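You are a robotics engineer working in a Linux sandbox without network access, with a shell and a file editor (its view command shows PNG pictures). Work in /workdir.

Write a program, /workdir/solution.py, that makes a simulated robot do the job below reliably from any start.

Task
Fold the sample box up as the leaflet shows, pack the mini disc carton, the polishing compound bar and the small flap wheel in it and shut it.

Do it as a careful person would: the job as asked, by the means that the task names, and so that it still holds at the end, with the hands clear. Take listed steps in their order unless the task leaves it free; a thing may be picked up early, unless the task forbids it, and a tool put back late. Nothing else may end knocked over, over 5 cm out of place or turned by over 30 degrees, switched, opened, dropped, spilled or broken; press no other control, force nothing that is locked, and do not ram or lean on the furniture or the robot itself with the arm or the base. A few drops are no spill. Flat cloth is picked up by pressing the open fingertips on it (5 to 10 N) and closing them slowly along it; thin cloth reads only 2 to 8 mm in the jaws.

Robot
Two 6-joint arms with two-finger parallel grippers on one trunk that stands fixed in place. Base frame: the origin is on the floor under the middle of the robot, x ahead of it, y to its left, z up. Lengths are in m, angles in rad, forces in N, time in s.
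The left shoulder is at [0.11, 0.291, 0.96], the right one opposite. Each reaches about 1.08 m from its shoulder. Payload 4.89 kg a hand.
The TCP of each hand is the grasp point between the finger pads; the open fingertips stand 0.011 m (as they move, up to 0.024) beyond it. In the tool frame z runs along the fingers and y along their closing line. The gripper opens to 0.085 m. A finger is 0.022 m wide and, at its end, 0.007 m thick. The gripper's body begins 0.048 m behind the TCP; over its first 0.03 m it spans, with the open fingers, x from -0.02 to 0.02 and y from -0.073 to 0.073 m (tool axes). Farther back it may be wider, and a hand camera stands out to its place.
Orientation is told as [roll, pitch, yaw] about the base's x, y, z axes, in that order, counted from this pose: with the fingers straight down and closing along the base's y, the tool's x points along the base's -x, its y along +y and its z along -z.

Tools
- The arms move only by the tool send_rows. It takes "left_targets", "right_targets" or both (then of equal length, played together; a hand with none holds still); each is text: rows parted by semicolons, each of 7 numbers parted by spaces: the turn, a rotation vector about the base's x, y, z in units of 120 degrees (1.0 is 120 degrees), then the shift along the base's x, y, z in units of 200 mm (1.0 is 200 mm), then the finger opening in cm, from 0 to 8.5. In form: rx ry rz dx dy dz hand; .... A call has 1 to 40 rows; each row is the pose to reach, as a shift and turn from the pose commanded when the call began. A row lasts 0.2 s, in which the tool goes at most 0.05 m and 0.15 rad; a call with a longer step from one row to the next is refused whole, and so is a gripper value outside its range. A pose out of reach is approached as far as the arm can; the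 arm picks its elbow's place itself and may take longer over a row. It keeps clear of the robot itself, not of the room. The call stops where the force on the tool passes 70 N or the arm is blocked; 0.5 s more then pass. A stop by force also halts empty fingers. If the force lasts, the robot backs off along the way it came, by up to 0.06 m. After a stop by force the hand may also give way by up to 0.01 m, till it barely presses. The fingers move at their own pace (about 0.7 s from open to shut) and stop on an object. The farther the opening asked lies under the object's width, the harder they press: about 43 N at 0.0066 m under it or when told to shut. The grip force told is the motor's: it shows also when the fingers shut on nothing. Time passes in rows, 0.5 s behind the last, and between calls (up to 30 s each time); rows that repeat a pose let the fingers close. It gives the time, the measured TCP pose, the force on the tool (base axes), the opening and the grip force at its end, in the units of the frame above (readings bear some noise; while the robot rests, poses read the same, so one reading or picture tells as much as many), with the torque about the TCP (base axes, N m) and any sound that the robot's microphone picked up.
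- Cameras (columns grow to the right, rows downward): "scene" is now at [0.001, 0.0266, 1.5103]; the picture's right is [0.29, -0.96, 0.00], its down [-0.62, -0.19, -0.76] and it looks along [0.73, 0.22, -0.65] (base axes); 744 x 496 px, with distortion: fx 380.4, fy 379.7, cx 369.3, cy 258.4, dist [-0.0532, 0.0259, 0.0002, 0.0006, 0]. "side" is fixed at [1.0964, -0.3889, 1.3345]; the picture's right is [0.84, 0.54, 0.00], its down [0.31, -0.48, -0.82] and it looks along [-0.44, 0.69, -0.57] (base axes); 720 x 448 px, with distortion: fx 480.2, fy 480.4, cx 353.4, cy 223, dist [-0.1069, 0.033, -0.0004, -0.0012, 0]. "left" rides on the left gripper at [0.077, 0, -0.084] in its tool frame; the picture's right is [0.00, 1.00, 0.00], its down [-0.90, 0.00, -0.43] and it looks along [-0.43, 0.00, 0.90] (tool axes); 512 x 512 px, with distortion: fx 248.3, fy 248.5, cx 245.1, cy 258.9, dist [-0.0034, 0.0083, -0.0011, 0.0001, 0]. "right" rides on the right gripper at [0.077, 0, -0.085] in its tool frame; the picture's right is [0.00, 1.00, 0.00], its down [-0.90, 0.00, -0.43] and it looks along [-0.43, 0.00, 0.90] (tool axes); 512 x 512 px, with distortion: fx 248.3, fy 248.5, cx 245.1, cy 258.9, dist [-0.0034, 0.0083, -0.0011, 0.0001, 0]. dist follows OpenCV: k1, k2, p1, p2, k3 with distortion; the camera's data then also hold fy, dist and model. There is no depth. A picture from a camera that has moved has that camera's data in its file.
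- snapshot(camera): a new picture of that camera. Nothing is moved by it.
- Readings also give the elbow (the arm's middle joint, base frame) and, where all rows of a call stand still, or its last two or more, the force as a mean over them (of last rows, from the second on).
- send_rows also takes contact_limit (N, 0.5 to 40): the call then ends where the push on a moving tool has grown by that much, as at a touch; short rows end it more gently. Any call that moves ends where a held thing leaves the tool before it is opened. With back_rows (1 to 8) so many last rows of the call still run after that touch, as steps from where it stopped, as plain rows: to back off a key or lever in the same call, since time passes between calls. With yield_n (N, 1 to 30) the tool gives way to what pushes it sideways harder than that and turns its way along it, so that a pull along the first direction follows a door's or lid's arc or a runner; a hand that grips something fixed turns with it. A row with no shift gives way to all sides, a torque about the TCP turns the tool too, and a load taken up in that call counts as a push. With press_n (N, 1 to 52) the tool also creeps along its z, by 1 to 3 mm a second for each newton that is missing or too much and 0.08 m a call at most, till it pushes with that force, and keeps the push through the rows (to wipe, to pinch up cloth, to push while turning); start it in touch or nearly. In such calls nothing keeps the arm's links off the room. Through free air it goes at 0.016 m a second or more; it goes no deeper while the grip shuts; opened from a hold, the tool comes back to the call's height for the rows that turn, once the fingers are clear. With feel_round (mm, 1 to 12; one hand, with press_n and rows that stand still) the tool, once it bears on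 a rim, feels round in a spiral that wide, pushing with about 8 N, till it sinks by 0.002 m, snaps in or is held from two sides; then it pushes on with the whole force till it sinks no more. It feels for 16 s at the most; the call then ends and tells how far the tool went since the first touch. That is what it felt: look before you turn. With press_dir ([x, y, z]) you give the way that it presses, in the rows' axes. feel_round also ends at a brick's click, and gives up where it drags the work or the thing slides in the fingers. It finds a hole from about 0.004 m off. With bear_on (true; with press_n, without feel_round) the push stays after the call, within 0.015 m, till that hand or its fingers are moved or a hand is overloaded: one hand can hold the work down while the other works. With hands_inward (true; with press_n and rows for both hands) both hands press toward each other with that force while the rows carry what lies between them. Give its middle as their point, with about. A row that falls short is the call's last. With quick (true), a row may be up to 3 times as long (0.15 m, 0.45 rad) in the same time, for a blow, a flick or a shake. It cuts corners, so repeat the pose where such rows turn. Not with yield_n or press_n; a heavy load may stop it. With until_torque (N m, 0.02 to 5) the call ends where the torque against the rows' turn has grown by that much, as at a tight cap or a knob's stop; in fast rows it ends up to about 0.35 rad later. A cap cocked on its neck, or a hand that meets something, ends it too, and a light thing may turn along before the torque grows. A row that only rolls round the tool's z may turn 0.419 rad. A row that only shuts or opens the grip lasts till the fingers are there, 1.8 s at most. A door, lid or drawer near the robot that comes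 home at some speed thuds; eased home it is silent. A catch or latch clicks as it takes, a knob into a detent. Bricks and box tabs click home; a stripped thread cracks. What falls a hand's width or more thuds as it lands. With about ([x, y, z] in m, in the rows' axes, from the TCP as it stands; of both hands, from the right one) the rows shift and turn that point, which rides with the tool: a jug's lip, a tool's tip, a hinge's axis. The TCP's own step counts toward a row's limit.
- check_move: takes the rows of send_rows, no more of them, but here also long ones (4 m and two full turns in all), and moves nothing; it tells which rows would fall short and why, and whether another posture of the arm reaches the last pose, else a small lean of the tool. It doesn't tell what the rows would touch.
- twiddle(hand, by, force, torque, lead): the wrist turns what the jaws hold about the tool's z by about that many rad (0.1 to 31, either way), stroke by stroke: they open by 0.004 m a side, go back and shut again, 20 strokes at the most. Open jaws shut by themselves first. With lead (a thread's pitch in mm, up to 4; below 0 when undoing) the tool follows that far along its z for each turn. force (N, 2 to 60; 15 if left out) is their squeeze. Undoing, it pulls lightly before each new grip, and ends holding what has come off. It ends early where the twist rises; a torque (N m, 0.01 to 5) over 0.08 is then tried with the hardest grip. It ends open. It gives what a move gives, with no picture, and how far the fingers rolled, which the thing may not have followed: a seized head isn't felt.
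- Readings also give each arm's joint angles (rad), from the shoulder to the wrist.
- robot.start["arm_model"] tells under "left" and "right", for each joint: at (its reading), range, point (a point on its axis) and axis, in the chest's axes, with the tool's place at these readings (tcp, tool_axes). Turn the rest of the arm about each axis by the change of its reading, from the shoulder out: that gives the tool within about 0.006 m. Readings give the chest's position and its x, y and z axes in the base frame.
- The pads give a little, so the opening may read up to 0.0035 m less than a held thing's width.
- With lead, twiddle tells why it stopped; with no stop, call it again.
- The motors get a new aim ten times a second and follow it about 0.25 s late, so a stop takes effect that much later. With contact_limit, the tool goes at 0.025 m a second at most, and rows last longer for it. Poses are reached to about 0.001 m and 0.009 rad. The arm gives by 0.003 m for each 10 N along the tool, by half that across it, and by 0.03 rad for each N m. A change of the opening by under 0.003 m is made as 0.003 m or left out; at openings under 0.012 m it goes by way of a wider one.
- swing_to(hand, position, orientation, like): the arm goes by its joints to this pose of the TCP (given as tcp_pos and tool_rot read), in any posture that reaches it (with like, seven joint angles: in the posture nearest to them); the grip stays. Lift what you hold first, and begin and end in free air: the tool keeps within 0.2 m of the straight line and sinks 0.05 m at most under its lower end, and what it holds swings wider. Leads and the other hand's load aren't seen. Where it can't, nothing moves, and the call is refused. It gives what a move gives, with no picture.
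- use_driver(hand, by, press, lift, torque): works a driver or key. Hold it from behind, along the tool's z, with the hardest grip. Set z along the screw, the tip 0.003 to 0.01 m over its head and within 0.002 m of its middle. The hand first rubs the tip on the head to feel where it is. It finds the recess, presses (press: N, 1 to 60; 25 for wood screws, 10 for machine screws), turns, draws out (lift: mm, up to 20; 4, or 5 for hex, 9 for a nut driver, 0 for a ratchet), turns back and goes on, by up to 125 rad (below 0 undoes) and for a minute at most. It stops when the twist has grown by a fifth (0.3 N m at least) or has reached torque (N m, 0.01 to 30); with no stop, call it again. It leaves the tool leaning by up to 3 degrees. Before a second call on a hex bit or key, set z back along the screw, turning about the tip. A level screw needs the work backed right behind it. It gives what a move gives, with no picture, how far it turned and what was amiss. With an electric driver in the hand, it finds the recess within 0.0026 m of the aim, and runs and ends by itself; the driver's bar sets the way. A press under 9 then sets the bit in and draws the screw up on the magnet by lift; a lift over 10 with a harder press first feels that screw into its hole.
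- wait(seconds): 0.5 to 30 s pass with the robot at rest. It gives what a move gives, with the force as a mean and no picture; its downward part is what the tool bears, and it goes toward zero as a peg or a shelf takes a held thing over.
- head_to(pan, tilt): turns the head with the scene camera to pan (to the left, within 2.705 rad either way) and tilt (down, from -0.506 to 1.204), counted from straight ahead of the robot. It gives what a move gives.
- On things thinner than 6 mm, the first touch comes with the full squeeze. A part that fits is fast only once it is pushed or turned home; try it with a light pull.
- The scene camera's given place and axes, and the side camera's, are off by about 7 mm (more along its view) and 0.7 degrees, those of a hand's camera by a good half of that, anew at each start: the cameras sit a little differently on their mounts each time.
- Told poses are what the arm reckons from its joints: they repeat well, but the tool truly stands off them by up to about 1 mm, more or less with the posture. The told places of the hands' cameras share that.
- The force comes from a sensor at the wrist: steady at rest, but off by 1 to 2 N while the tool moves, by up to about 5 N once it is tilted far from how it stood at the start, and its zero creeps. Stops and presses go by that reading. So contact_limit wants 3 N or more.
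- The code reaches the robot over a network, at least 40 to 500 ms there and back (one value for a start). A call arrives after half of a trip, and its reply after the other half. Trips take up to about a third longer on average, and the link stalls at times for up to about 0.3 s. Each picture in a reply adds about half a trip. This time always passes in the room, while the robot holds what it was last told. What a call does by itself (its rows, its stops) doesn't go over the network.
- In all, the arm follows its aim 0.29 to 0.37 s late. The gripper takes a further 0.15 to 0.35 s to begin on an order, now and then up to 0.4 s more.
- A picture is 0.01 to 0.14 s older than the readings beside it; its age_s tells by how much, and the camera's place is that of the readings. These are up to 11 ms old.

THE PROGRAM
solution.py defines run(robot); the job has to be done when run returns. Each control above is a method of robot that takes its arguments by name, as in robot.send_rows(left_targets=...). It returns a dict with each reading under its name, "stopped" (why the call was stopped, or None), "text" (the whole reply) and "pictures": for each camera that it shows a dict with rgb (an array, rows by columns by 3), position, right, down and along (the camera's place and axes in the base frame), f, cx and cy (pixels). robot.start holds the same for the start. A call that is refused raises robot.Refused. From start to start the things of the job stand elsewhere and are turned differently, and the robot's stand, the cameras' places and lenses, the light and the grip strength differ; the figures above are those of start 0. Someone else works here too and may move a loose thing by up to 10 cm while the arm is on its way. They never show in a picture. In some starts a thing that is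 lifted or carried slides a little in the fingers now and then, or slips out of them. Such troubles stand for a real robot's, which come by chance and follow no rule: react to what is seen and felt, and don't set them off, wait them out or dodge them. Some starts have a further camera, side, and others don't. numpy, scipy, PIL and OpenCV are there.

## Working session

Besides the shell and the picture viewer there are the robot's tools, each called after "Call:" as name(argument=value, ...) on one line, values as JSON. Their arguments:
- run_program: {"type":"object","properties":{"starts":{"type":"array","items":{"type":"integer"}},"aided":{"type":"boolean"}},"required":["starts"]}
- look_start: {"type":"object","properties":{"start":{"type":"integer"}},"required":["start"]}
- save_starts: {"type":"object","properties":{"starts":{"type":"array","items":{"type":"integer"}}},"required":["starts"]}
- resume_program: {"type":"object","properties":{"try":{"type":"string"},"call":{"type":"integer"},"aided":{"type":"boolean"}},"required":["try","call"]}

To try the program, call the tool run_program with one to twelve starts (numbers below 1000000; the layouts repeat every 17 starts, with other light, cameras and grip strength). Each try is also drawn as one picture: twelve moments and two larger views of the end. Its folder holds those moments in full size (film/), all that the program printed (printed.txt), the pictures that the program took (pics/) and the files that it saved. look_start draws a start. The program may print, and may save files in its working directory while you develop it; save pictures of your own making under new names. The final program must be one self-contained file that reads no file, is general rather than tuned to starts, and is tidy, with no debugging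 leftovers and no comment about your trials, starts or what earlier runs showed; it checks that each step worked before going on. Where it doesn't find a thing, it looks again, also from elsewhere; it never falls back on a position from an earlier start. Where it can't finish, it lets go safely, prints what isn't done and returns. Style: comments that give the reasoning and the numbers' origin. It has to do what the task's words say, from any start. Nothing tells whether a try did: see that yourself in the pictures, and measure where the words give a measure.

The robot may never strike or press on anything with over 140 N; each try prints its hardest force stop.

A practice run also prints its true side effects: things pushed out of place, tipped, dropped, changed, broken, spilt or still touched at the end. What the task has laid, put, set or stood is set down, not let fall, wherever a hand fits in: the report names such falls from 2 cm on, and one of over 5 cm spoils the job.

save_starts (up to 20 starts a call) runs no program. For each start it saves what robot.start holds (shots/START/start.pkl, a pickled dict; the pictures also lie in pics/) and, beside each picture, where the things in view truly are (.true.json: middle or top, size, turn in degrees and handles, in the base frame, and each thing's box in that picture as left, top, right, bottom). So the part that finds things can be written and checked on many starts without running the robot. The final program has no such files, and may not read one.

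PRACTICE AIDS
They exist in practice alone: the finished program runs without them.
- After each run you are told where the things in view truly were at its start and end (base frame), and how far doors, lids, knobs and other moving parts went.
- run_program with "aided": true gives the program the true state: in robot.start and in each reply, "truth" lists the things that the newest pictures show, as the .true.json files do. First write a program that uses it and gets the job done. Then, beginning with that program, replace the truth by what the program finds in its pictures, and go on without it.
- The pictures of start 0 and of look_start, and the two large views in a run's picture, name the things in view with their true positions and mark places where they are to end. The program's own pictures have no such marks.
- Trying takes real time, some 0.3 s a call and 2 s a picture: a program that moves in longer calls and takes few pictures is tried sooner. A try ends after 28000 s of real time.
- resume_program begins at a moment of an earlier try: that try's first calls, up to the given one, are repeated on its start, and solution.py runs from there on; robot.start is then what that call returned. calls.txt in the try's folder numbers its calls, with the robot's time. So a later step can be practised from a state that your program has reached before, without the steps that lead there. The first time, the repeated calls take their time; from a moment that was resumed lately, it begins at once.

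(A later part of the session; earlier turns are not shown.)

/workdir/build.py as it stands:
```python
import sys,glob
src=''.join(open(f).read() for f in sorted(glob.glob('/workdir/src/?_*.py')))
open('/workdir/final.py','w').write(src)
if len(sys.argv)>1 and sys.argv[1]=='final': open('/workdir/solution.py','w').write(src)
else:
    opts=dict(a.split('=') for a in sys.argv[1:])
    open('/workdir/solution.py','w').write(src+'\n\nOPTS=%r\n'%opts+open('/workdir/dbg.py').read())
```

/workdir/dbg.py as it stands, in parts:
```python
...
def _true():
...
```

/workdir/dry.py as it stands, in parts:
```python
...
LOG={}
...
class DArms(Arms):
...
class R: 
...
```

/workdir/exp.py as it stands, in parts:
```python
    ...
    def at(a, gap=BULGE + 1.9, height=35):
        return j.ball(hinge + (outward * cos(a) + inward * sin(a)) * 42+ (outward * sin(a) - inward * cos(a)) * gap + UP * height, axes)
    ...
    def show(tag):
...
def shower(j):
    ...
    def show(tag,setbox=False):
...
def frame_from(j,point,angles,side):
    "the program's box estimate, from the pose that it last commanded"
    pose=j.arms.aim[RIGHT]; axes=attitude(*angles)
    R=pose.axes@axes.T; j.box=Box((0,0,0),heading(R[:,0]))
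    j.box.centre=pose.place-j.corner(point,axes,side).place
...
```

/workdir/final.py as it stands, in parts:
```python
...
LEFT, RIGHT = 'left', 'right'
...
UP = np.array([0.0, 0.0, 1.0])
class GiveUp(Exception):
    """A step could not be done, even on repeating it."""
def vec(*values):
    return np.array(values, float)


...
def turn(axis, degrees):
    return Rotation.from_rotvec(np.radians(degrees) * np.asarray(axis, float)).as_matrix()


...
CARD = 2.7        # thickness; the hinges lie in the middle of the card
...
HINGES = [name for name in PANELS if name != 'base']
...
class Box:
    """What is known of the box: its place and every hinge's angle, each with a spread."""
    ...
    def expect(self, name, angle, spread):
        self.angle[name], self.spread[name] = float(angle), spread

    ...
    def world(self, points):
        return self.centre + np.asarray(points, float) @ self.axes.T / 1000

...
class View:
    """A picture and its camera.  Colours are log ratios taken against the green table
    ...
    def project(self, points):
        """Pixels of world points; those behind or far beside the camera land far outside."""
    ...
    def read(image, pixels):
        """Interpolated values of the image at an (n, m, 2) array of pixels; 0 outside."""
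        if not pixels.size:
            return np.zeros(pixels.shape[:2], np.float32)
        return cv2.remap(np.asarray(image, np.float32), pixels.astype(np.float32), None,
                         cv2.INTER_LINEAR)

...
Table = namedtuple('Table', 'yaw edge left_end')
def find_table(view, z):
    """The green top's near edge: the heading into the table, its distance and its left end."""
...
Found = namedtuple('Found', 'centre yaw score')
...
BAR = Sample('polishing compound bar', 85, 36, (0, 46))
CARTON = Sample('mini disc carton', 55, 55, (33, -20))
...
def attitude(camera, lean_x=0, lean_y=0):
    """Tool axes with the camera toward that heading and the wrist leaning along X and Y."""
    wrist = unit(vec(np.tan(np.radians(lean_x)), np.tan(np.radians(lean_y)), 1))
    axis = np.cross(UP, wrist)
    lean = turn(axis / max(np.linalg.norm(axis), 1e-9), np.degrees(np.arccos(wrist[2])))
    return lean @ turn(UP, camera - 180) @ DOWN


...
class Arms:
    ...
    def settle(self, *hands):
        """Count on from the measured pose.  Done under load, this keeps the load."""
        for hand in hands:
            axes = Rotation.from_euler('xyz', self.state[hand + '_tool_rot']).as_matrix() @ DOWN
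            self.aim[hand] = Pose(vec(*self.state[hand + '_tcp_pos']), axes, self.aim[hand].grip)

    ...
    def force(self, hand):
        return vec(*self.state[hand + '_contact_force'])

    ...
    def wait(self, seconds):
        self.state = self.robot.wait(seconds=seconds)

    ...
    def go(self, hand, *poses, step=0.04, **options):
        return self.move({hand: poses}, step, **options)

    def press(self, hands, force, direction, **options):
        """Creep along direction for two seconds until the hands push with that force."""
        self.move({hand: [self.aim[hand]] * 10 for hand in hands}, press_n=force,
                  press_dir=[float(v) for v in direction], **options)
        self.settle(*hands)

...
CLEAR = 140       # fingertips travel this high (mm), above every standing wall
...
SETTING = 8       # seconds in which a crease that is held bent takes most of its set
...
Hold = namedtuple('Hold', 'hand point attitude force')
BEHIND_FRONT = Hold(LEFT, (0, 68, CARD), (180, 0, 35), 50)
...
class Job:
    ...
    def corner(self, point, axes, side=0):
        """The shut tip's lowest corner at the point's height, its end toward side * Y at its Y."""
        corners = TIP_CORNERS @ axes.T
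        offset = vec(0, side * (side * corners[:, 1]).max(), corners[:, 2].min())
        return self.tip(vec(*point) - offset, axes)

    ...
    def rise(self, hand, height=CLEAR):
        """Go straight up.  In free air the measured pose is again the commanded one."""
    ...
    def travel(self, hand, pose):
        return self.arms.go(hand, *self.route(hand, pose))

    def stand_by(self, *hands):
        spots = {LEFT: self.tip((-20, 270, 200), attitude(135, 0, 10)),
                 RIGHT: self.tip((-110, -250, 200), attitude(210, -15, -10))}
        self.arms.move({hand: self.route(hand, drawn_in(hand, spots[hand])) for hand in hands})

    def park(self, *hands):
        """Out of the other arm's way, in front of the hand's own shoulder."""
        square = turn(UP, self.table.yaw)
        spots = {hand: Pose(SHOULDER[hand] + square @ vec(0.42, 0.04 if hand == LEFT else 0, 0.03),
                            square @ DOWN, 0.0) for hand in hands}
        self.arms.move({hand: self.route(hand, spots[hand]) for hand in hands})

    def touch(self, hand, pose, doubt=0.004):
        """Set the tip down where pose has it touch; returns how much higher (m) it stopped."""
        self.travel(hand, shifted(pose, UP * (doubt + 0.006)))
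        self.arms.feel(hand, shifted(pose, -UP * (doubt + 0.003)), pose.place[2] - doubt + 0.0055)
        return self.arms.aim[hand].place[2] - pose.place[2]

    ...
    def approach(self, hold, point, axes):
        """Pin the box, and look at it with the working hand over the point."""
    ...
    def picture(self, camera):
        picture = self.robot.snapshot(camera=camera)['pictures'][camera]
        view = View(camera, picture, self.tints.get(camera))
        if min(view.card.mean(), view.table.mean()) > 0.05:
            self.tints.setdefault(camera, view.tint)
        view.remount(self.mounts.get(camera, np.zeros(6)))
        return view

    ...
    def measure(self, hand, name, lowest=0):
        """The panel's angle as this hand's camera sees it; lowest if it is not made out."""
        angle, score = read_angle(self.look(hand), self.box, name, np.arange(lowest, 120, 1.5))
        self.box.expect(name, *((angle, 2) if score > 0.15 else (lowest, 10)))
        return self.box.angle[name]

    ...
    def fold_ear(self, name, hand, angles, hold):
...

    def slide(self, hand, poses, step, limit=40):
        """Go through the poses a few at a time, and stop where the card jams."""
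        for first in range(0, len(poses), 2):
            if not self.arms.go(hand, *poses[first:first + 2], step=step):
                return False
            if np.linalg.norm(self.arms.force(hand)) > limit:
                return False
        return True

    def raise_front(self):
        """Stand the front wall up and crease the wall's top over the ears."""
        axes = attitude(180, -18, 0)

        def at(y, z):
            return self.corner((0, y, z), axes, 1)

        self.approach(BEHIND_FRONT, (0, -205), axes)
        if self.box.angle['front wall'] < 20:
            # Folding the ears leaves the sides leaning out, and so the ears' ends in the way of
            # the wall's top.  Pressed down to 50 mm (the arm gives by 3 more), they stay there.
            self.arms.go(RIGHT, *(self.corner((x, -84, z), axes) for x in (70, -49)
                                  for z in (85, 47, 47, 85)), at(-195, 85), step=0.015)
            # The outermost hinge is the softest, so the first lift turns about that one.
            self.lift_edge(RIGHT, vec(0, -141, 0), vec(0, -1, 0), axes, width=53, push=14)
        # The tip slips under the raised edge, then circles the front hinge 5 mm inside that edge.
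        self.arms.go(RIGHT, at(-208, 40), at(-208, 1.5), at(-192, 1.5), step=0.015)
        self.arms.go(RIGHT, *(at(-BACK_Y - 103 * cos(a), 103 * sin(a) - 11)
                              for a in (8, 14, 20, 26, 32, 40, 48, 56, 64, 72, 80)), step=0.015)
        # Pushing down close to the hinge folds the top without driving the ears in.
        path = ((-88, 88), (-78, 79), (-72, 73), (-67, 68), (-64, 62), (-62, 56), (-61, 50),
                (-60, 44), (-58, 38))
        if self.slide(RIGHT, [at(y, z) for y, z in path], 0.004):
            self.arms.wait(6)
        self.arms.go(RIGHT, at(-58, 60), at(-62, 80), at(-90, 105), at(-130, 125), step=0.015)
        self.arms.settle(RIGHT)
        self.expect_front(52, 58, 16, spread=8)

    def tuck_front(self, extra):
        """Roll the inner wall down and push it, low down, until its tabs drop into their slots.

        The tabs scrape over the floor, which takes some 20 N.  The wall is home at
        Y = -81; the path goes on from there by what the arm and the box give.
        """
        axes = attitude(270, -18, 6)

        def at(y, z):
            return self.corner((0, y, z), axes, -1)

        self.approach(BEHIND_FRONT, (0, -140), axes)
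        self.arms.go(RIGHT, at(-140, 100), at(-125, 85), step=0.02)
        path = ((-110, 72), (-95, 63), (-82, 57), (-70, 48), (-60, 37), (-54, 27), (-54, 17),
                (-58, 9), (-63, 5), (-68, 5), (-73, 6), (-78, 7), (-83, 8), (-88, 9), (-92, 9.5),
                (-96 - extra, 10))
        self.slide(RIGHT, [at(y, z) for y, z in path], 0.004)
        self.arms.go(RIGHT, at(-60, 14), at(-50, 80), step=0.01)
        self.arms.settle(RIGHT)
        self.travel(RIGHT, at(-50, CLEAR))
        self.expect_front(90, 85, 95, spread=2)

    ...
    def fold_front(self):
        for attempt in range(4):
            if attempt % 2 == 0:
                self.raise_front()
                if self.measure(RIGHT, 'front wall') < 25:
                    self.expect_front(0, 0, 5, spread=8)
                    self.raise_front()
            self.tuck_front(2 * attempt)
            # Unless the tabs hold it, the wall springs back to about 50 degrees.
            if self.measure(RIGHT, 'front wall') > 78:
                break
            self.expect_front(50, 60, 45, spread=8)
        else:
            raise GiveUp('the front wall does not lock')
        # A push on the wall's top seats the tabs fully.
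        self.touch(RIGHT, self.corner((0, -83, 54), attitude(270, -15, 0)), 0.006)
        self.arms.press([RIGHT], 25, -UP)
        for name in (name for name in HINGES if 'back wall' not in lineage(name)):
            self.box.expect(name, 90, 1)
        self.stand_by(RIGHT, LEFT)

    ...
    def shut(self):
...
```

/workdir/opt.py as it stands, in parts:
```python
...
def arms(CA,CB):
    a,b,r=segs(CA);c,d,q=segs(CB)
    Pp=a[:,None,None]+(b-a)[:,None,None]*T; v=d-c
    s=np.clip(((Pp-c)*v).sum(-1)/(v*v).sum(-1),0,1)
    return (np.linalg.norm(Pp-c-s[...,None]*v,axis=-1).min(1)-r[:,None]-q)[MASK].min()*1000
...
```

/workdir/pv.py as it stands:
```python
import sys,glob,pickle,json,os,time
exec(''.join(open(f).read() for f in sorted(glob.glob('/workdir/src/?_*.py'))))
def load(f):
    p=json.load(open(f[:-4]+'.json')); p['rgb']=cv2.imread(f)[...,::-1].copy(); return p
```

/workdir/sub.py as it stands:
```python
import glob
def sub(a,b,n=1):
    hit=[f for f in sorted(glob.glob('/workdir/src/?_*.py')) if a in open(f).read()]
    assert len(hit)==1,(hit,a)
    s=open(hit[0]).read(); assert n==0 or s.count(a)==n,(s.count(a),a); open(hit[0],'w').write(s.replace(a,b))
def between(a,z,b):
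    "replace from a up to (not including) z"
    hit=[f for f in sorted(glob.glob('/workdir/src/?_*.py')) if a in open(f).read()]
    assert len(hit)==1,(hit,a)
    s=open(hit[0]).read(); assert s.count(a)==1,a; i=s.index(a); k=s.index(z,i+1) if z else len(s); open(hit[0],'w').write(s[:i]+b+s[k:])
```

Call:
resume_program(try="064_start106", call=172, aided=true)

```text
start 106: the program ran to its end; ended at 434 s after 50 calls; force stops 0; side effects: sample box is still touched; picture: runs/074_start106/film.png
truly, at the start (base frame, m): sample box middle [0.817, -0.115, 0.741], turned 14.0 degrees; mini disc carton middle [0.731, -0.478, 0.75], turned -128.0 degrees; sample box inside top [0.817, -0.113, 0.743], turned 14.0 degrees; polishing compound bar middle [0.805, -0.389, 0.75], turned -166.0 degrees; small flap wheel middle [1.003, -0.396, 0.75], turned -159.0 degrees; sample box left lid wing middle [0.661, 0.076, 0.741], turned to 0.0 degrees (shut 90.0, open 0.0); sample box left back ear middle [0.677, -0.034, 0.741], turned to 0.0 degrees (shut 90.0, open 0.0); sample box lid middle [0.765, 0.098, 0.741], turned to 0.0 degrees (shut 90.0, open 0.0); sample box back wall middle [0.791, -0.006, 0.741], turned to -0.0 degrees (shut 90.0, open 0.0); sample box lid flap middle [0.741, 0.197, 0.741], turned to 0.0 degrees (shut 90.0, open 0.0); sample box left side middle [0.703, -0.143, 0.741], turned to 0.0 degrees (shut 90.0, open 0.0); sample box right lid wing middle [0.868, 0.126, 0.741], turned to 0.0 degrees (shut 90.0, open 0.0); sample box right back ear middle [0.904, 0.021, 0.741], turned to 0.0 degrees (shut 90.0, open 0.0); sample box left front ear middle [0.73, -0.252, 0.741], turned to -0.0 degrees (shut 90.0, open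 0.0); sample box right side middle [0.931, -0.087, 0.741], turned to 0.0 degrees (shut 90.0, open 0.0); sample box front wall middle [0.844, -0.224, 0.741], turned to -0.0 degrees (shut 90.0, open 0.0)
truly, at the end (base frame, m): sample box middle [0.665, 0.121, 0.741], turned 1.0 degrees; mini disc carton middle [0.731, -0.478, 0.75], turned -128.0 degrees; sample box inside top [0.665, 0.122, 0.743], turned 1.0 degrees; polishing compound bar middle [0.805, -0.389, 0.75], turned -166.0 degrees; small flap wheel middle [1.003, -0.396, 0.75], turned -159.0 degrees; sample box back wall middle [0.663, 0.233, 0.742], turned to 0.6 degrees (shut 90.0, open 0.0); sample box right back ear middle [0.728, 0.206, 0.768], turned to 88.0 degrees (shut 90.0, open 0.0); sample box left back ear middle [0.6, 0.203, 0.768], turned to 88.7 degrees (shut 90.0, open 0.0); sample box inner wall middle [0.667, 0.025, 0.798], turned to 67.8 degrees (shut 90.0, open 0.0); sample box wall top middle [0.668, 0.002, 0.785], turned to 37.3 degrees (shut 90.0, open 0.0); sample box left front ear middle [0.604, 0.035, 0.768], turned to 87.6 degrees (shut 90.0, open 0.0); sample box front wall middle [0.667, 0.018, 0.762], turned to 51.6 degrees (shut 90.0, open 0.0); sample box right front ear middle [0.73, 0.038, 0.768], turned to 87.8 degrees (shut 90.0, open 0.0); sample box left side middle [0.573, 0.119, 0.767], turned to 88.1 degrees (shut 90.0, open 0.0); sample box right side middle [0.758, 0.122, 0.767], turned to 88.1 degrees (shut 90.0, open 0.0); sample box lid middle [0.661, 0.34, 0.742], turned to -0.6 degrees (shut 90.0, open 0.0)
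truly, parts that move: sample box left lid wing turns from 90 (shut) to 0 (open) degrees: 0 at the start, 0 to 0 on the way, 0 at the end; sample box left back ear turns from 90 (shut) to 0 (open) degrees: 0 at the start, 0 to 88.8 on the way, 88.7 at the end; sample box lid turns from 90 (shut) to 0 (open) degrees: 0 at the start, -0.7 to 0 on the way, -0.6 at the end; sample box back wall turns from 90 (shut) to 0 (open) degrees: -0 at the start, -0 to 1.1 on the way, 0.6 at the end; sample box lid flap turns from 90 (shut) to 0 (open) degrees: 0 at the start, 0 to 0 on the way, 0 at the end; sample box left side turns from 90 (shut) to 0 (open) degrees: 0 at the start, 0 to 88.1 on the way, 88.1 at the end; sample box right lid wing turns from 90 (shut) to 0 (open) degrees: 0 at the start, 0 to 0 on the way, 0 at the end; sample box right back ear turns from 90 (shut) to 0 (open) degrees: 0 at the start, 0 to 88.1 on the way, 88 at the end
```

```bash
cd /workdir; cat runs/074*/log.txt | cut -c1-160
```

```text
#1 0s est in true [ 0.3 -0.6 -1.2] 0.2
#2 0s start dY0.6 ABC [50.6, 35.1, 43.1, 0.6] tip y -125.4 z 83.8 ears 87.6 87.9 sides 86.7 86.7 F [-1.  1.]
#4 398s -150 55 dY0.6 ABC [50.6, 35.1, 43.1, 0.6] tip y -151.1 z 53.5 ears 87.6 87.9 sides 86.7 86.6 F [-0.  0.]
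#6 400s -135 50 dY0.6 ABC [53.7, 40.0, 43.1, 0.6] tip y -136.6 z 50.9 ears 87.6 87.9 sides 86.7 86.6 F [-4.  5.]
#8 402s -122 51 dY0.6 ABC [66.1, 50.7, 45.2, 0.6] tip y -123.3 z 54.7 ears 87.6 87.9 sides 86.7 86.6 F [-5.  9.]
#10 403s -112 53 dY0.6 ABC [76.2, 52.5, 45.8, 0.6] tip y -113.0 z 56.2 ears 88.0 88.0 sides 86.7 86.6 F [-3.  9.]
#12 405s -102 53 dY0.6 ABC [86.6, 52.5, 45.8, 0.6] tip y -102.9 z 56.6 ears 89.2 89.2 sides 86.6 86.6 F [-2.  8.]
#14 406s -92 51 dY0.6 ABC [90.6, 54.6, 45.8, 0.6] tip y -94.2 z 55.2 ears 92.1 92.1 sides 86.8 86.8 F [-6. 11.]
#16 407s -86 48 dY0.6 ABC [90.6, 59.8, 45.8, 0.6] tip y -88.4 z 53.8 ears 92.6 92.7 sides 86.9 86.9 F [-7. 14.]
#18 408s -86 48 dY0.6 ABC [90.6, 60.2, 45.8, 0.6] tip y -88.3 z 53.7 ears 92.7 92.7 sides 86.9 86.9 F [-7. 14.]
#20 410s -78 50 dY0.6 ABC [90.6, 58.4, 45.8, 0.6] tip y -79.3 z 53.0 ears 92.7 92.7 sides 86.9 86.9 F [-3.  8.]
#22 411s -70 46 dY0.6 ABC [90.6, 60.3, 57.9, 0.6] tip y -70.7 z 48.5 ears 92.6 92.6 sides 86.9 86.9 F [-1.  7.]
#24 413s -60 37 dY0.6 ABC [88.7, 61.1, 67.6, 0.6] tip y -60.6 z 38.3 ears 90.1 90.1 sides 86.9 86.9 F [0. 4.]
#26 414s -54 27 dY0.6 ABC [86.8, 62.6, 73.5, 0.6] tip y -54.5 z 27.5 ears 89.3 89.3 sides 86.9 86.9 F [-0.  3.]
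#28 416s -54 17 dY0.6 ABC [87.7, 65.0, 80.1, 0.6] tip y -54.1 z 16.9 ears 89.4 89.4 sides 87.0 87.0 F [-0.  3.]
#30 417s -58 9 dY0.6 ABC [88.3, 64.8, 89.0, 0.6] tip y -57.9 z 7.9 ears 89.4 89.4 sides 87.1 87.1 F [1. 2.]
#32 418s -63 5 dY0.6 ABC [88.6, 64.9, 95.7, 0.6] tip y -63.0 z 4.4 ears 89.5 89.5 sides 87.3 87.3 F [2. 2.]
#34 420s -68 5 dY0.6 ABC [89.0, 65.1, 101.5, 0.6] tip y -67.8 z 2.8 ears 89.5 89.5 sides 87.5 87.5 F [4. 1.]
#36 421s -73 6 dY0.4 ABC [89.5, 65.3, 107.7, 0.7] tip y -73.0 z 3.6 ears 89.7 89.7 sides 87.8 87.8 F [4. 1.]
#38 422s -78 7 dY0.4 ABC [90.2, 65.7, 113.6, 0.7] tip y -78.1 z 5.1 ears 90.0 90.0 sides 88.1 88.1 F [ 2. -0.]
#40 424s -83 8 dY0.4 ABC [90.2, 65.6, 114.2, 0.8] tip y -79.0 z 6.0 ears 89.7 89.7 sides 88.1 88.1 F [13. -0.]
#42 425s -88 9 dY-1.4 ABC [90.2, 65.3, 114.5, 1.1] tip y -78.9 z 6.8 ears 89.7 89.7 sides 88.1 88.1 F [21. -2.]
#44 426s -92 9.5 dY-3.4 ABC [90.2, 64.9, 115.0, 1.1] tip y -78.9 z 7.0 ears 89.7 89.7 sides 88.1 88.1 F [27. -2.]
#46 427s -96 10 dY-5.4 ABC [90.2, 64.3, 115.5, 1.1] tip y -79.3 z 6.9 ears 89.7 89.7 sides 88.1 88.1 F [33. -4.]
#48 430s -60 14 dY-5.2 ABC [87.3, 52.1, 96.0, 0.6] tip y -55.0 z 12.2 ears 89.4 89.4 sides 88.1 88.1 F [-0.  1.]
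#50 434s -50 80 dY-4.2 ABC [51.6, 37.3, 67.8, 0.6] tip y -46.5 z 78.7 ears 87.6 87.8 sides 88.1 88.1 F [-1. -0.]
#50 434s END err [0.3, 4.3, -1.2] 0.6 y1.0 | A=52 B=37 C=68 ns=88 nfe=88 nbe=89 fs=88 ffe=88 fbe=88
```

```bash
cd /workdir; python3 build.py exp=slide1 "path=((-150,55),(-135,50),(-112,53),(-95,52),(-90,45),(-90,39),(-90,39),(-90,39),(-90,39),(-90,39),(-84,54),(-70,48),(-60,37),(-54,27),(-54,17),(-58,9),(-63,5),(-68,5),(-73,6),(-78,7),(-83,8),(-88,9),(-92,9.5),(-96,10),(-60,14),(-50,80))"
```

```text
(no output)
```

Call:
resume_program(try="064_start106", call=172, aided=true)

```text
start 106: the program ran to its end; ended at 437 s after 54 calls; force stops 0; side effects: sample box is still touched; picture: runs/075_start106/film.png
truly, at the start (base frame, m): sample box middle [0.817, -0.115, 0.741], turned 14.0 degrees; mini disc carton middle [0.731, -0.478, 0.75], turned -128.0 degrees; sample box inside top [0.817, -0.113, 0.743], turned 14.0 degrees; polishing compound bar middle [0.805, -0.389, 0.75], turned -166.0 degrees; small flap wheel middle [1.003, -0.396, 0.75], turned -159.0 degrees; sample box left lid wing middle [0.661, 0.076, 0.741], turned to 0.0 degrees (shut 90.0, open 0.0); sample box left back ear middle [0.677, -0.034, 0.741], turned to 0.0 degrees (shut 90.0, open 0.0); sample box lid middle [0.765, 0.098, 0.741], turned to 0.0 degrees (shut 90.0, open 0.0); sample box back wall middle [0.791, -0.006, 0.741], turned to -0.0 degrees (shut 90.0, open 0.0); sample box lid flap middle [0.741, 0.197, 0.741], turned to 0.0 degrees (shut 90.0, open 0.0); sample box left side middle [0.703, -0.143, 0.741], turned to 0.0 degrees (shut 90.0, open 0.0); sample box right lid wing middle [0.868, 0.126, 0.741], turned to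 0.0 degrees (shut 90.0, open 0.0); sample box right back ear middle [0.904, 0.021, 0.741], turned to 0.0 degrees (shut 90.0, open 0.0); sample box left front ear middle [0.73, -0.252, 0.741], turned to -0.0 degrees (shut 90.0, open 0.0); sample box right side middle [0.931, -0.087, 0.741], turned to 0.0 degrees (shut 90.0, open 0.0); sample box front wall middle [0.844, -0.224, 0.741], turned to -0.0 degrees (shut 90.0, open 0.0)
truly, at the end (base frame, m): sample box middle [0.666, 0.121, 0.741], turned 1.0 degrees; mini disc carton middle [0.731, -0.478, 0.75], turned -128.0 degrees; sample box inside top [0.666, 0.122, 0.743], turned 1.0 degrees; polishing compound bar middle [0.805, -0.389, 0.75], turned -166.0 degrees; small flap wheel middle [1.003, -0.396, 0.75], turned -159.0 degrees; sample box back wall middle [0.663, 0.233, 0.742], turned to 0.6 degrees (shut 90.0, open 0.0); sample box right back ear middle [0.727, 0.206, 0.767], turned to 88.0 degrees (shut 90.0, open 0.0); sample box left back ear middle [0.601, 0.203, 0.767], turned to 88.7 degrees (shut 90.0, open 0.0); sample box wall top middle [0.667, 0.037, 0.794], turned to 71.3 degrees (shut 90.0, open 0.0); sample box inner wall middle [0.667, 0.041, 0.77], turned to 107.5 degrees (shut 90.0, open 0.0); sample box front wall middle [0.667, 0.034, 0.767], turned to 89.8 degrees (shut 90.0, open 0.0); sample box left front ear middle [0.605, 0.036, 0.767], turned to 89.6 degrees (shut 90.0, open 0.0); sample box right front ear middle [0.73, 0.039, 0.767], turned to 89.6 degrees (shut 90.0, open 0.0); sample box left side middle [0.574, 0.119, 0.767], turned to 89.4 degrees (shut 90.0, open 0.0); sample box right side middle [0.757, 0.123, 0.767], turned to 89.3 degrees (shut 90.0, open 0.0);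 sample box lid middle [0.661, 0.34, 0.742], turned to -0.7 degrees (shut 90.0, open 0.0)
truly, parts that move: sample box left lid wing turns from 90 (shut) to 0 (open) degrees: 0 at the start, 0 to 0 on the way, 0 at the end; sample box left back ear turns from 90 (shut) to 0 (open) degrees: 0 at the start, 0 to 88.8 on the way, 88.7 at the end; sample box lid turns from 90 (shut) to 0 (open) degrees: 0 at the start, -0.8 to 0 on the way, -0.7 at the end; sample box back wall turns from 90 (shut) to 0 (open) degrees: -0 at the start, -0 to 1.2 on the way, 0.6 at the end; sample box lid flap turns from 90 (shut) to 0 (open) degrees: 0 at the start, 0 to 0 on the way, 0 at the end; sample box left side turns from 90 (shut) to 0 (open) degrees: 0 at the start, 0 to 89.4 on the way, 89.4 at the end; sample box right lid wing turns from 90 (shut) to 0 (open) degrees: 0 at the start, 0 to 0 on the way, 0 at the end; sample box right back ear turns from 90 (shut) to 0 (open) degrees: 0 at the start, 0 to 88.1 on the way, 88 at the end
```

```bash
cd /workdir; cat runs/075*/log.txt | cut -c1-160
```

```text
#1 0s est in true [ 0.3 -0.6 -1.2] 0.2
#2 0s start dY0.6 ABC [50.6, 35.1, 43.1, 0.6] tip y -125.4 z 83.8 ears 87.6 87.9 sides 86.7 86.7 F [-1.  1.]
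#4 398s -150 55 dY0.6 ABC [50.6, 35.1, 43.1, 0.6] tip y -151.1 z 53.5 ears 87.6 87.9 sides 86.7 86.6 F [-0.  0.]
#6 400s -135 50 dY0.6 ABC [53.7, 39.7, 43.1, 0.6] tip y -136.6 z 50.9 ears 87.6 87.9 sides 86.7 86.6 F [-4.  5.]
#8 402s -112 53 dY0.6 ABC [76.6, 51.7, 45.6, 0.6] tip y -112.8 z 56.3 ears 88.1 88.1 sides 86.7 86.6 F [-3.  9.]
#10 404s -95 52 dY0.6 ABC [90.6, 53.8, 45.8, 0.6] tip y -96.6 z 55.6 ears 92.0 92.0 sides 86.8 86.8 F [-5.  9.]
#12 405s -90 45 dY0.6 ABC [90.7, 64.9, 45.8, 0.6] tip y -92.6 z 53.5 ears 93.0 93.0 sides 87.1 87.1 F [-10.  19.]
#14 407s -90 39 dY0.6 ABC [90.7, 72.6, 45.8, 0.6] tip y -91.7 z 52.6 ears 93.4 93.5 sides 87.6 87.6 F [-10.  28.]
#16 408s -90 39 dY0.6 ABC [90.7, 76.7, 45.3, 0.6] tip y -91.5 z 52.1 ears 93.6 93.6 sides 88.0 88.0 F [-9. 27.]
#18 409s -90 39 dY0.7 ABC [90.7, 79.9, 44.8, 0.6] tip y -91.5 z 51.7 ears 93.7 93.7 sides 88.3 88.3 F [-8. 26.]
#20 410s -90 39 dY0.7 ABC [90.7, 82.5, 43.8, 0.6] tip y -91.3 z 51.4 ears 93.7 93.7 sides 88.5 88.5 F [-8. 26.]
#22 411s -90 39 dY0.7 ABC [90.7, 84.5, 42.9, 0.6] tip y -91.3 z 51.2 ears 93.6 93.6 sides 88.7 88.7 F [-7. 25.]
#24 413s -84 54 dY0.7 ABC [90.5, 60.7, 42.9, 0.6] tip y -85.1 z 54.3 ears 91.2 91.2 sides 88.9 88.9 F [-2.  3.]
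#26 414s -70 48 dY0.7 ABC [90.5, 66.2, 47.7, 0.6] tip y -71.3 z 49.2 ears 90.0 90.0 sides 88.9 88.9 F [-1.  5.]
#28 416s -60 37 dY0.7 ABC [83.7, 69.4, 59.3, 0.6] tip y -60.5 z 37.3 ears 89.2 89.2 sides 89.2 89.2 F [-1.  3.]
#30 417s -54 27 dY0.7 ABC [85.2, 70.9, 65.3, 0.6] tip y -54.7 z 27.1 ears 89.3 89.3 sides 89.4 89.4 F [-1.  3.]
#32 419s -54 17 dY0.7 ABC [87.1, 77.7, 68.7, 0.6] tip y -55.1 z 16.3 ears 89.4 89.4 sides 89.4 89.4 F [0. 2.]
#34 420s -58 9 dY0.7 ABC [88.0, 82.3, 72.5, 0.6] tip y -58.6 z 8.5 ears 89.5 89.5 sides 89.4 89.4 F [1. 3.]
#36 422s -63 5 dY0.7 ABC [88.6, 86.3, 75.4, 0.6] tip y -63.3 z 4.1 ears 89.5 89.5 sides 89.4 89.4 F [1. 2.]
#38 423s -68 5 dY0.6 ABC [88.7, 83.1, 82.5, 0.6] tip y -66.8 z 3.5 ears 89.5 89.5 sides 89.4 89.4 F [7. 1.]
#40 424s -73 6 dY0.4 ABC [88.9, 76.4, 93.1, 0.7] tip y -70.3 z 4.5 ears 89.5 89.5 sides 89.4 89.4 F [9. 0.]
#42 425s -78 7 dY0.2 ABC [89.5, 70.6, 103.9, 0.8] tip y -74.5 z 5.7 ears 89.6 89.6 sides 89.4 89.4 F [10. -1.]
#44 426s -83 8 dY-0.1 ABC [90.0, 70.5, 109.6, 0.8] tip y -79.2 z 6.2 ears 89.6 89.6 sides 89.4 89.4 F [13. -3.]
#46 428s -88 9 dY-1.3 ABC [89.9, 70.5, 109.6, 1.1] tip y -79.0 z 7.0 ears 89.6 89.6 sides 89.4 89.4 F [21. -5.]
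#48 429s -92 9.5 dY-3.7 ABC [89.9, 70.5, 109.6, 1.2] tip y -79.0 z 7.5 ears 89.6 89.6 sides 89.4 89.4 F [28. -6.]
#50 430s -96 10 dY-5.9 ABC [89.9, 70.5, 109.6, 1.2] tip y -79.2 z 7.6 ears 89.6 89.6 sides 89.4 89.3 F [34. -7.]
#52 433s -60 14 dY-5.2 ABC [89.8, 71.3, 107.5, 0.6] tip y -55.3 z 12.6 ears 89.6 89.6 sides 89.4 89.3 F [-1.  1.]
#54 437s -50 80 dY-4.1 ABC [89.8, 71.3, 107.5, 0.6] tip y -46.1 z 78.4 ears 89.6 89.6 sides 89.4 89.3 F [-0. -0.]
#54 437s END err [0.1, 4.1, -1.2] 0.5 y1.1 | A=90 B=71 C=108 ns=89 nfe=90 nbe=89 fs=89 ffe=90 fbe=88
```

```bash
cd /workdir; python3 - <<'E'
from sub import *
between('''    def tuck_front(self, extra):''','''        # A push on the wall's top seats''','''    def tuck_front(self, attempt):
        """Roll the inner wall down and push it, low down, until its tabs drop into their slots.

        The tabs scrape over the floor, which takes some 20 N.  The wall is home at
        Y = -81; the path goes on from there by what the arm and the box give.
        """
        axes = attitude(270, -18, 6)

        def through(*path):
            return [self.corner((0, y, z), axes, -1) for y, z in path]

        self.approach(BEHIND_FRONT, (0, -140), axes)
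        if attempt == 0:
            self.arms.go(RIGHT, *through((-140, 100), (-125, 85)), step=0.02)
            self.arms.go(RIGHT, *through((-110, 72), (-95, 63), (-82, 57)), step=0.004)
        else:
            # The tabs hang too high for their slots if the top is not creased enough.  So the
            # wall is drawn upright by its top, and that is pressed flat with some 30 N.
            self.arms.go(RIGHT, *through((-150, 100), (-150, 55)), step=0.02)
            self.slide(RIGHT, through((-135, 50), (-112, 53), (-95, 52), (-90, 37)))
            self.arms.wait(SETTING)
            self.arms.go(RIGHT, *through((-84, 54)), step=0.004)
        self.slide(RIGHT, through((-70, 48), (-60, 37), (-54, 27), (-54, 17), (-58, 9), (-63, 5),
                                  (-68, 5), (-73, 6), (-78, 7), (-83, 8), (-88, 9), (-92, 9.5),
                                  (-96 - attempt, 10)))
        self.arms.go(RIGHT, *through((-60, 14), (-50, 80)), step=0.01)
        self.arms.settle(RIGHT)
        self.travel(RIGHT, *through((-50, CLEAR)))

    def expect_front(self, *angles, spread):
        for name, angle in zip(('front wall', 'wall top', 'inner wall'), angles):
            self.box.expect(name, angle, spread)

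    def front_locked(self):
        """Unless the tabs hold it, the wall springs back to 50 degrees and hides the table."""
        view = self.picture(RIGHT)
        before_wall = self.box.world([[(x, -110, 35) for x in range(-50, 61, 10)]])
        if view.read(view.card, view.project(before_wall)).mean() < 0.6:
            self.expect_front(90, 85, 95, spread=2)
            if self.measure(RIGHT, 'front wall') > 78:
                return True
        self.expect_front(52, 45, 60, spread=8)
        return False

    def fold_front(self):
        for _ in range(3):
            self.raise_front()
            if self.measure(RIGHT, 'front wall') > 25:
                break
            self.expect_front(0, 0, 5, spread=8)
        else:
            raise GiveUp('the front wall does not come up')
        for attempt in range(4):
            self.tuck_front(attempt)
            if self.front_locked():
                break
        else:
            raise GiveUp('the front wall does not lock')
''')
sub('''    def slide(self, hand, poses, step, limit=40):
        """Go through the poses a few at a time, and stop where the card jams."""
        for first in range(0, len(poses), 2):
            if not self.arms.go(hand, *poses[first:first + 2], step=step):
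                return False
            if np.linalg.norm(self.arms.force(hand)) > limit:
                return False
        return True
''','''    def slide(self, hand, poses):
        """Go slowly through the poses, two at a time, and stop where the card jams (40 N)."""
        for first in range(0, len(poses), 2):
            if not self.arms.go(hand, *poses[first:first + 2], step=0.004):
                return False
            if np.linalg.norm(self.arms.force(hand)) > 40:
                return False
        return True
''')
sub("if self.slide(RIGHT, [at(y, z) for y, z in path], 0.004):","if self.slide(RIGHT, [at(y, z) for y, z in path]):")
sub("# The tip slips under the raised edge, then circles the front hinge 5 mm inside that edge.","# The tip bears on the raised edge, then circles the front hinge 5 mm inside that edge.")
open('exp.py','a').write('''
def front2(j):
    a=j.arms; show=shower(j); frame_from(j,(0,-125,85),(270,-18,6),-1)
    for n in HINGES:
        if 'side' in n or 'ear' in n: j.box.expect(n,89,2)
    j.table=Table(j.box.yaw,0.58,0.6); j.held=BEHIND_FRONT; j.seen={BAR:None}; j.expect_front(52,58,16,spread=8)
    def look(h):
        v=j.picture(h); t=_true()
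        if t: j.box.centre[:2]=t.centre[:2]
        return v
    j.look=look
    for k in range(3):
        j.tuck_front(k); ok=j.front_locked(); show('locked %s'%ok)
        if ok: break
    j.touch(RIGHT, j.corner((0, -83, 54), attitude(270, -15, 0)), 0.006); a.press([RIGHT], 25, -UP); j.rise(RIGHT); show('end')
''')
E
python3 build.py exp=front2
```

```text
(no output)
```

Call:
resume_program(try="064_start106", call=172, aided=true)

```text
start 106: the program ran to its end; ended at 470 s after 45 calls; force stops 0; side effects: sample box is still touched; picture: runs/076_start106/film.png
truly, at the start (base frame, m): sample box middle [0.817, -0.115, 0.741], turned 14.0 degrees; mini disc carton middle [0.731, -0.478, 0.75], turned -128.0 degrees; sample box inside top [0.817, -0.113, 0.743], turned 14.0 degrees; polishing compound bar middle [0.805, -0.389, 0.75], turned -166.0 degrees; small flap wheel middle [1.003, -0.396, 0.75], turned -159.0 degrees; sample box left lid wing middle [0.661, 0.076, 0.741], turned to 0.0 degrees (shut 90.0, open 0.0); sample box left back ear middle [0.677, -0.034, 0.741], turned to 0.0 degrees (shut 90.0, open 0.0); sample box lid middle [0.765, 0.098, 0.741], turned to 0.0 degrees (shut 90.0, open 0.0); sample box back wall middle [0.791, -0.006, 0.741], turned to -0.0 degrees (shut 90.0, open 0.0); sample box lid flap middle [0.741, 0.197, 0.741], turned to 0.0 degrees (shut 90.0, open 0.0); sample box left side middle [0.703, -0.143, 0.741], turned to 0.0 degrees (shut 90.0, open 0.0); sample box right lid wing middle [0.868, 0.126, 0.741], turned to 0.0 degrees (shut 90.0, open 0.0); sample box right back ear middle [0.904, 0.021, 0.741], turned to 0.0 degrees (shut 90.0, open 0.0); sample box left front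 ear middle [0.73, -0.252, 0.741], turned to -0.0 degrees (shut 90.0, open 0.0); sample box right side middle [0.931, -0.087, 0.741], turned to 0.0 degrees (shut 90.0, open 0.0); sample box front wall middle [0.844, -0.224, 0.741], turned to -0.0 degrees (shut 90.0, open 0.0)
truly, at the end (base frame, m): sample box middle [0.666, 0.121, 0.741], turned 1.0 degrees; mini disc carton middle [0.731, -0.478, 0.75], turned -128.0 degrees; sample box inside top [0.666, 0.123, 0.743], turned 1.0 degrees; polishing compound bar middle [0.805, -0.389, 0.75], turned -166.0 degrees; small flap wheel middle [1.003, -0.396, 0.75], turned -159.0 degrees; sample box back wall middle [0.663, 0.233, 0.742], turned to 0.6 degrees (shut 90.0, open 0.0); sample box right back ear middle [0.727, 0.207, 0.767], turned to 88.0 degrees (shut 90.0, open 0.0); sample box left back ear middle [0.601, 0.204, 0.766], turned to 88.7 degrees (shut 90.0, open 0.0); sample box wall top middle [0.668, 0.038, 0.793], turned to 87.9 degrees (shut 90.0, open 0.0); sample box inner wall middle [0.668, 0.041, 0.768], turned to 91.3 degrees (shut 90.0, open 0.0); sample box front wall middle [0.668, 0.034, 0.767], turned to 89.4 degrees (shut 90.0, open 0.0); sample box right side middle [0.757, 0.123, 0.767], turned to 90.6 degrees (shut 90.0, open 0.0); sample box left side middle [0.575, 0.119, 0.767], turned to 90.7 degrees (shut 90.0, open 0.0); sample box left front ear middle [0.606, 0.036, 0.767], turned to 89.6 degrees (shut 90.0, open 0.0); sample box lid middle [0.661, 0.34, 0.742], turned to -0.7 degrees (shut 90.0, open 0.0); sample box right front ear middle [0.73, 0.039, 0.767], turned to 89.6 degrees (shut 90.0, open 0.0)
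truly, parts that move: sample box left lid wing turns from 90 (shut) to 0 (open) degrees: 0 at the start, 0 to 0 on the way, 0 at the end; sample box left back ear turns from 90 (shut) to 0 (open) degrees: 0 at the start, 0 to 88.8 on the way, 88.7 at the end; sample box lid turns from 90 (shut) to 0 (open) degrees: 0 at the start, -0.7 to 0 on the way, -0.7 at the end; sample box back wall turns from 90 (shut) to 0 (open) degrees: -0 at the start, -0 to 1.2 on the way, 0.6 at the end; sample box lid flap turns from 90 (shut) to 0 (open) degrees: 0 at the start, 0 to 0 on the way, 0 at the end; sample box left side turns from 90 (shut) to 0 (open) degrees: 0 at the start, 0 to 91.4 on the way, 90.7 at the end; sample box right lid wing turns from 90 (shut) to 0 (open) degrees: 0 at the start, 0 to 0 on the way, 0 at the end; sample box right back ear turns from 90 (shut) to 0 (open) degrees: 0 at the start, 0 to 88.1 on the way, 88 at the end
```

```bash
cd /workdir; cat runs/076*/log.txt | cut -c1-180
```

```text
#15 420s tuck_front 0 ->   err [-0.0, 4.8, -1.2] 0.6 y-0.6 | A=51 B=37 C=66 ns=88 nfe=88 nbe=89 fs=88 ffe=88 fbe=88 
#17 420s locked False dY-4.8 ABC [51.2, 36.8, 65.6, 0.6] tip y -45.9 z 138.9 ears 87.6 87.9 sides 88.1 88.0 F [-1.  0.]
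#23 438s   dwell [[-1.0, -3.0, 48.0], [-2.0, -10.0, 28.0]] err [-0.3, -1.3, -1.2] 0.3 y-0.3 | A=91 B=94 ns=90 nfe=90 fs=90 ffe=90
#34 457s tuck_front 1 ->   err [0.1, 1.5, -1.2] 0.6 y-0.6 | B=73 C=106 
#36 457s measure right front wall -> 87  err [0.0, 0.0, -1.2] 0.5 y-0.5 |  
#37 457s locked True dY0.0 ABC [89.7, 73.0, 105.8, 0.6] tip y -48.8 z 138.6 ears 89.6 89.6 sides 90.7 90.7 F [-0.  0.]
#39 462s heard: click, click
#42 466s touch right 0.006 -> 0.001236  err [-0.2, -1.3, -1.2] 0.4 y-0.4 | B=81 C=98 
#45 470s end dY1.5 ABC [89.4, 87.9, 91.3, 0.6] tip y -95.5 z 124.0 ears 89.6 89.6 sides 90.7 90.6 F [-1. -1.]
#45 470s END err [-0.3, -1.5, -1.2] 0.4 y-0.4 | A=89 B=88 C=91 ns=91 nfe=90 nbe=89 fs=91 ffe=90 fbe=88
```

```bash
cd /workdir
cat > dry2.py <<'E'
import sys
args=sys.argv[1:]; sys.argv=sys.argv[:1]
exec(open('dry.py').read())
def scan(yaw,depth,along):
    LOG.clear(); r=R(); r.start=pickle.load(open('shots/10/start.pkl','rb'))
    class D(Job):
        def picture(s,c): return None
        def look(s,h): s.lost=False
        def measure(s,h,n,*a,**k): return s.box.angle[n]
        def front_locked(s): return True
        def lies_well(s,k): return True
    g=globals(); g['read_angle']=lambda *a:(90,1); g['find_sample']=lambda *a:Found(0,0,0)
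    j=D(r); j.arms=DArms(r); j.table=Table(yaw,depth-0.088,1); j.box=Box(turn(UP,yaw)@vec(depth,along,0.74),yaw); j.park(LEFT,RIGHT); LOG.clear()
    for st in('fold_sides','fold_ears','fold_front','fold_wings'): getattr(j,st)()
    j.seen={CARTON:Found(0,0,0)}; j.shut()
    out={}
    for w,e in LOG.items():
        k='/'.join(w.split(' ')[0].split('/')[-2:])+' '+''.join(x[0] for x in w.split(' ')[1:] if x)
        if e[0]<0.004: out[k+e[1]]=min(out.get(k+e[1],9),round(e[0]*1000))
        if e[6]>0.6: out['CR '+k+e[7]]=round(e[6]*1000)
        if e[4]<0.003: out['CL '+k]=round(e[4]*1000)
    print(yaw,depth,along,out)
for a in args: scan(*eval(a))
E
python3 dry2.py 45,0.69,-0.14 45,0.70,-0.14 45,0.71,-0.14 45,0.70,-0.17 45,0.70,-0.20 45,0.722,-0.271 45,0.67,-0.14
```

```text
45 0.69 -0.14 {'CR fold_ear/where nbel': 604, 'raise_front/where r': -23}
45 0.7 -0.14 {'raise_front/where r': -33}
45 0.71 -0.14 {'raise_front/where r': -43}
45 0.7 -0.17 {'raise_front/where r': -30}
45 0.7 -0.2 {'raise_front/where r': -27}
45 0.722 -0.271 {'raise_front/where r': -48, 'fold_front/where r': 1, 'route/where fber': 1, 'sight/where r': -17, 'hold/where r': -16, 'press/where r': -6, 'tuck_lid/where r': -13, 'route/where r': -10, 'stand_by/where r': 3}
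45 0.67 -0.14 {'CR fold_ear/where nbel': 618, 'raise_front/where r': -3}
```

```bash
cd /workdir; cat > tt.py <<'E'
exec(open('pv.py').read())
import collections
rows=collections.defaultdict(list)
for d in sorted(glob.glob('shots/*'),key=lambda s:int(s.split('/')[1])):
    i=int(d.split('/')[1]); st=pickle.load(open(d+'/start.pkl','rb'))
    t=find_table(View('scene',st['pictures']['scene']),0.74)
    rows[i%17].append('%.0f/%.3f/%.2f'%t)
for k in sorted(rows): print(k,*rows[k])
E
python3 tt.py
```

```text
0 45/0.583/0.25 45/0.552/0.29 44/0.560/0.20 45/0.559/0.23 45/0.566/0.10
1 0/0.560/0.44 0/0.555/0.46 0/0.568/0.46 0/0.565/0.45 0/0.570/0.44
2 0/0.555/0.48 0/0.560/0.48 0/0.567/0.49 0/0.575/0.50 1/0.560/0.50
3 -1/0.565/0.49 -0/0.559/0.51 -0/0.567/0.51 -0/0.559/0.52 0/0.575/0.49
4 0/0.565/0.49 1/0.555/0.48 -0/0.568/0.52 0/0.580/0.50
5 0/0.627/0.57 1/0.607/0.56 0/0.605/0.57 -0/0.606/0.59
6 0/0.620/0.51 -0/0.620/0.50 0/0.620/0.49 -1/0.613/0.51
7 46/0.558/0.31 45/0.569/0.29 45/0.562/0.13 44/0.581/0.25
8 0/0.555/0.50 -0/0.562/0.50 -0/0.573/0.51 0/0.570/0.50
9 0/0.571/0.49 0/0.570/0.48 -0/0.540/0.51 0/0.565/0.48 0/0.553/0.49
10 44/0.603/0.25 44/0.605/0.11 46/0.617/0.24 45/0.608/0.23
11 0/0.575/0.54 0/0.548/0.52 -0/0.576/0.57 -0/0.562/0.56
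12 -1/0.568/0.58 -0/0.569/0.60 0/0.554/0.54 -0/0.584/0.57
13 0/0.575/0.55 -0/0.559/0.54 -0/0.557/0.57 0/0.570/0.55 0/0.575/0.58
14 -0/0.558/0.51 -0/0.570/0.50 -1/0.564/0.51 0/0.560/0.47 0/0.585/0.49
15 -1/0.569/0.53 -0/0.583/0.51 0/0.558/0.47 1/0.557/0.47 0/0.565/0.50
16 0/0.610/0.54 -0/0.596/0.57 0/0.614/0.56 0/0.610/0.57 -0/0.636/0.55
```

```bash
cd /workdir; python3 - <<'E'
from sub import *
between('''            # Folding the ears leaves the sides leaning out''','''            # The outermost hinge is the softest''','')
between('''    def fold_ears(self):''','''    # ---- front wall and inner wall''','''    def level_ear(self, hand, x):
        """Press a front ear down to its proper 50 mm; the arm gives by 3 mm more.

        Folding its ears leaves a side leaning out by up to 9 degrees, which lifts their ends
        into the way of the front wall's top.  Once set upright, it stays so.
        """
        axes = self.box.axes.T @ self.arms.aim[hand].axes
        self.arms.go(hand, self.corner((x, -84, 85), axes))
        self.arms.go(hand, *(self.corner((x, -84, z), axes) for z in (47, 47, 85)), step=0.012)

    def fold_ears(self):
        hold = Hold(RIGHT, (-24, -5, CARD), (180, -30, -3), 25)
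        self.fold_ear('far back ear', LEFT, (150, 0, 10), hold)
        self.fold_ear('far front ear', LEFT, (75, 2, 3), hold)
        self.level_ear(LEFT, 64)
        self.stand_by(LEFT)
        hold = Hold(RIGHT, (-10, -55, CARD), (165, -18, -25), 25)
        self.fold_ear('near back ear', LEFT, (180, 4, 10), hold)
        self.stand_by(LEFT, RIGHT)
        hold = Hold(LEFT, (0, 32, CARD), (180, 0, 26), 35)
        self.fold_ear('near front ear', RIGHT, (185, -12, -12), hold)
        self.level_ear(RIGHT, -49)

''')
E
sed -i "s/w.split(' ')\[0\].split('\/')\[-2:\]/[x for x in w.split(' ')[0].split('\/') if x!='where'][-2:]/" dry2.py
python3 dry2.py 45,0.67,-0.14 45,0.69,-0.14 45,0.70,-0.14 45,0.71,-0.14 45,0.72,-0.14 45,0.73,-0.14 45,0.70,-0.17 45,0.71,-0.17 45,0.71,-0.20 45,0.71,-0.25 45,0.69,-0.10 45,0.70,-0.10  0,0.66,0.12 0,0.72,0.13 0,0.73,0.13
```

```text
45 0.67 -0.14 {'CR fold_ears/fold_ear nbel': 618}
45 0.69 -0.14 {'CR fold_ears/fold_ear nbel': 604}
45 0.7 -0.14 {}
45 0.71 -0.14 {}
45 0.72 -0.14 {'fold_front/tuck_front r': -3, 'tuck_front/route r': -2, 'fold_front r': -4, 'stand_by/route fber': -4, 'hold/sight r': -1, 'raise_lid/hold r': 0, 'stand_by/route r': 3}
45 0.73 -0.14 {'approach/sight r': 0, 'fold_front/tuck_front r': -13, 'tuck_front/slide r': 0, 'tuck_front/route r': -12, 'fold_front r': -14, 'fold_front/press r': -2, 'stand_by/route fber': -14, 'fold_front/stand_by fber': -2, 'stand_by/route r': -7, 'hold/sight fwr': 1, 'approach/hold fwr': 2, 'hold/sight r': -11, 'raise_lid/hold r': -10, 'hold/press r': -1, 'shut/tuck_lid r': -4}
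45 0.7 -0.17 {}
45 0.71 -0.17 {}
45 0.71 -0.2 {}
45 0.71 -0.25 {'hold/sight r': -2, 'raise_lid/hold r': -1, 'shut/tuck_lid r': 3}
45 0.69 -0.1 {'CR fold_ears/fold_ear nbel': 632, 'CL fold_up/overfold nw': 2}
45 0.7 -0.1 {'CR fold_ears/fold_ear nbel': 624, 'CL fold_up/overfold nw': 2}
0 0.66 0.12 {}
0 0.72 0.13 {}
0 0.73 0.13 {'approach/sight ffel': 2}
```

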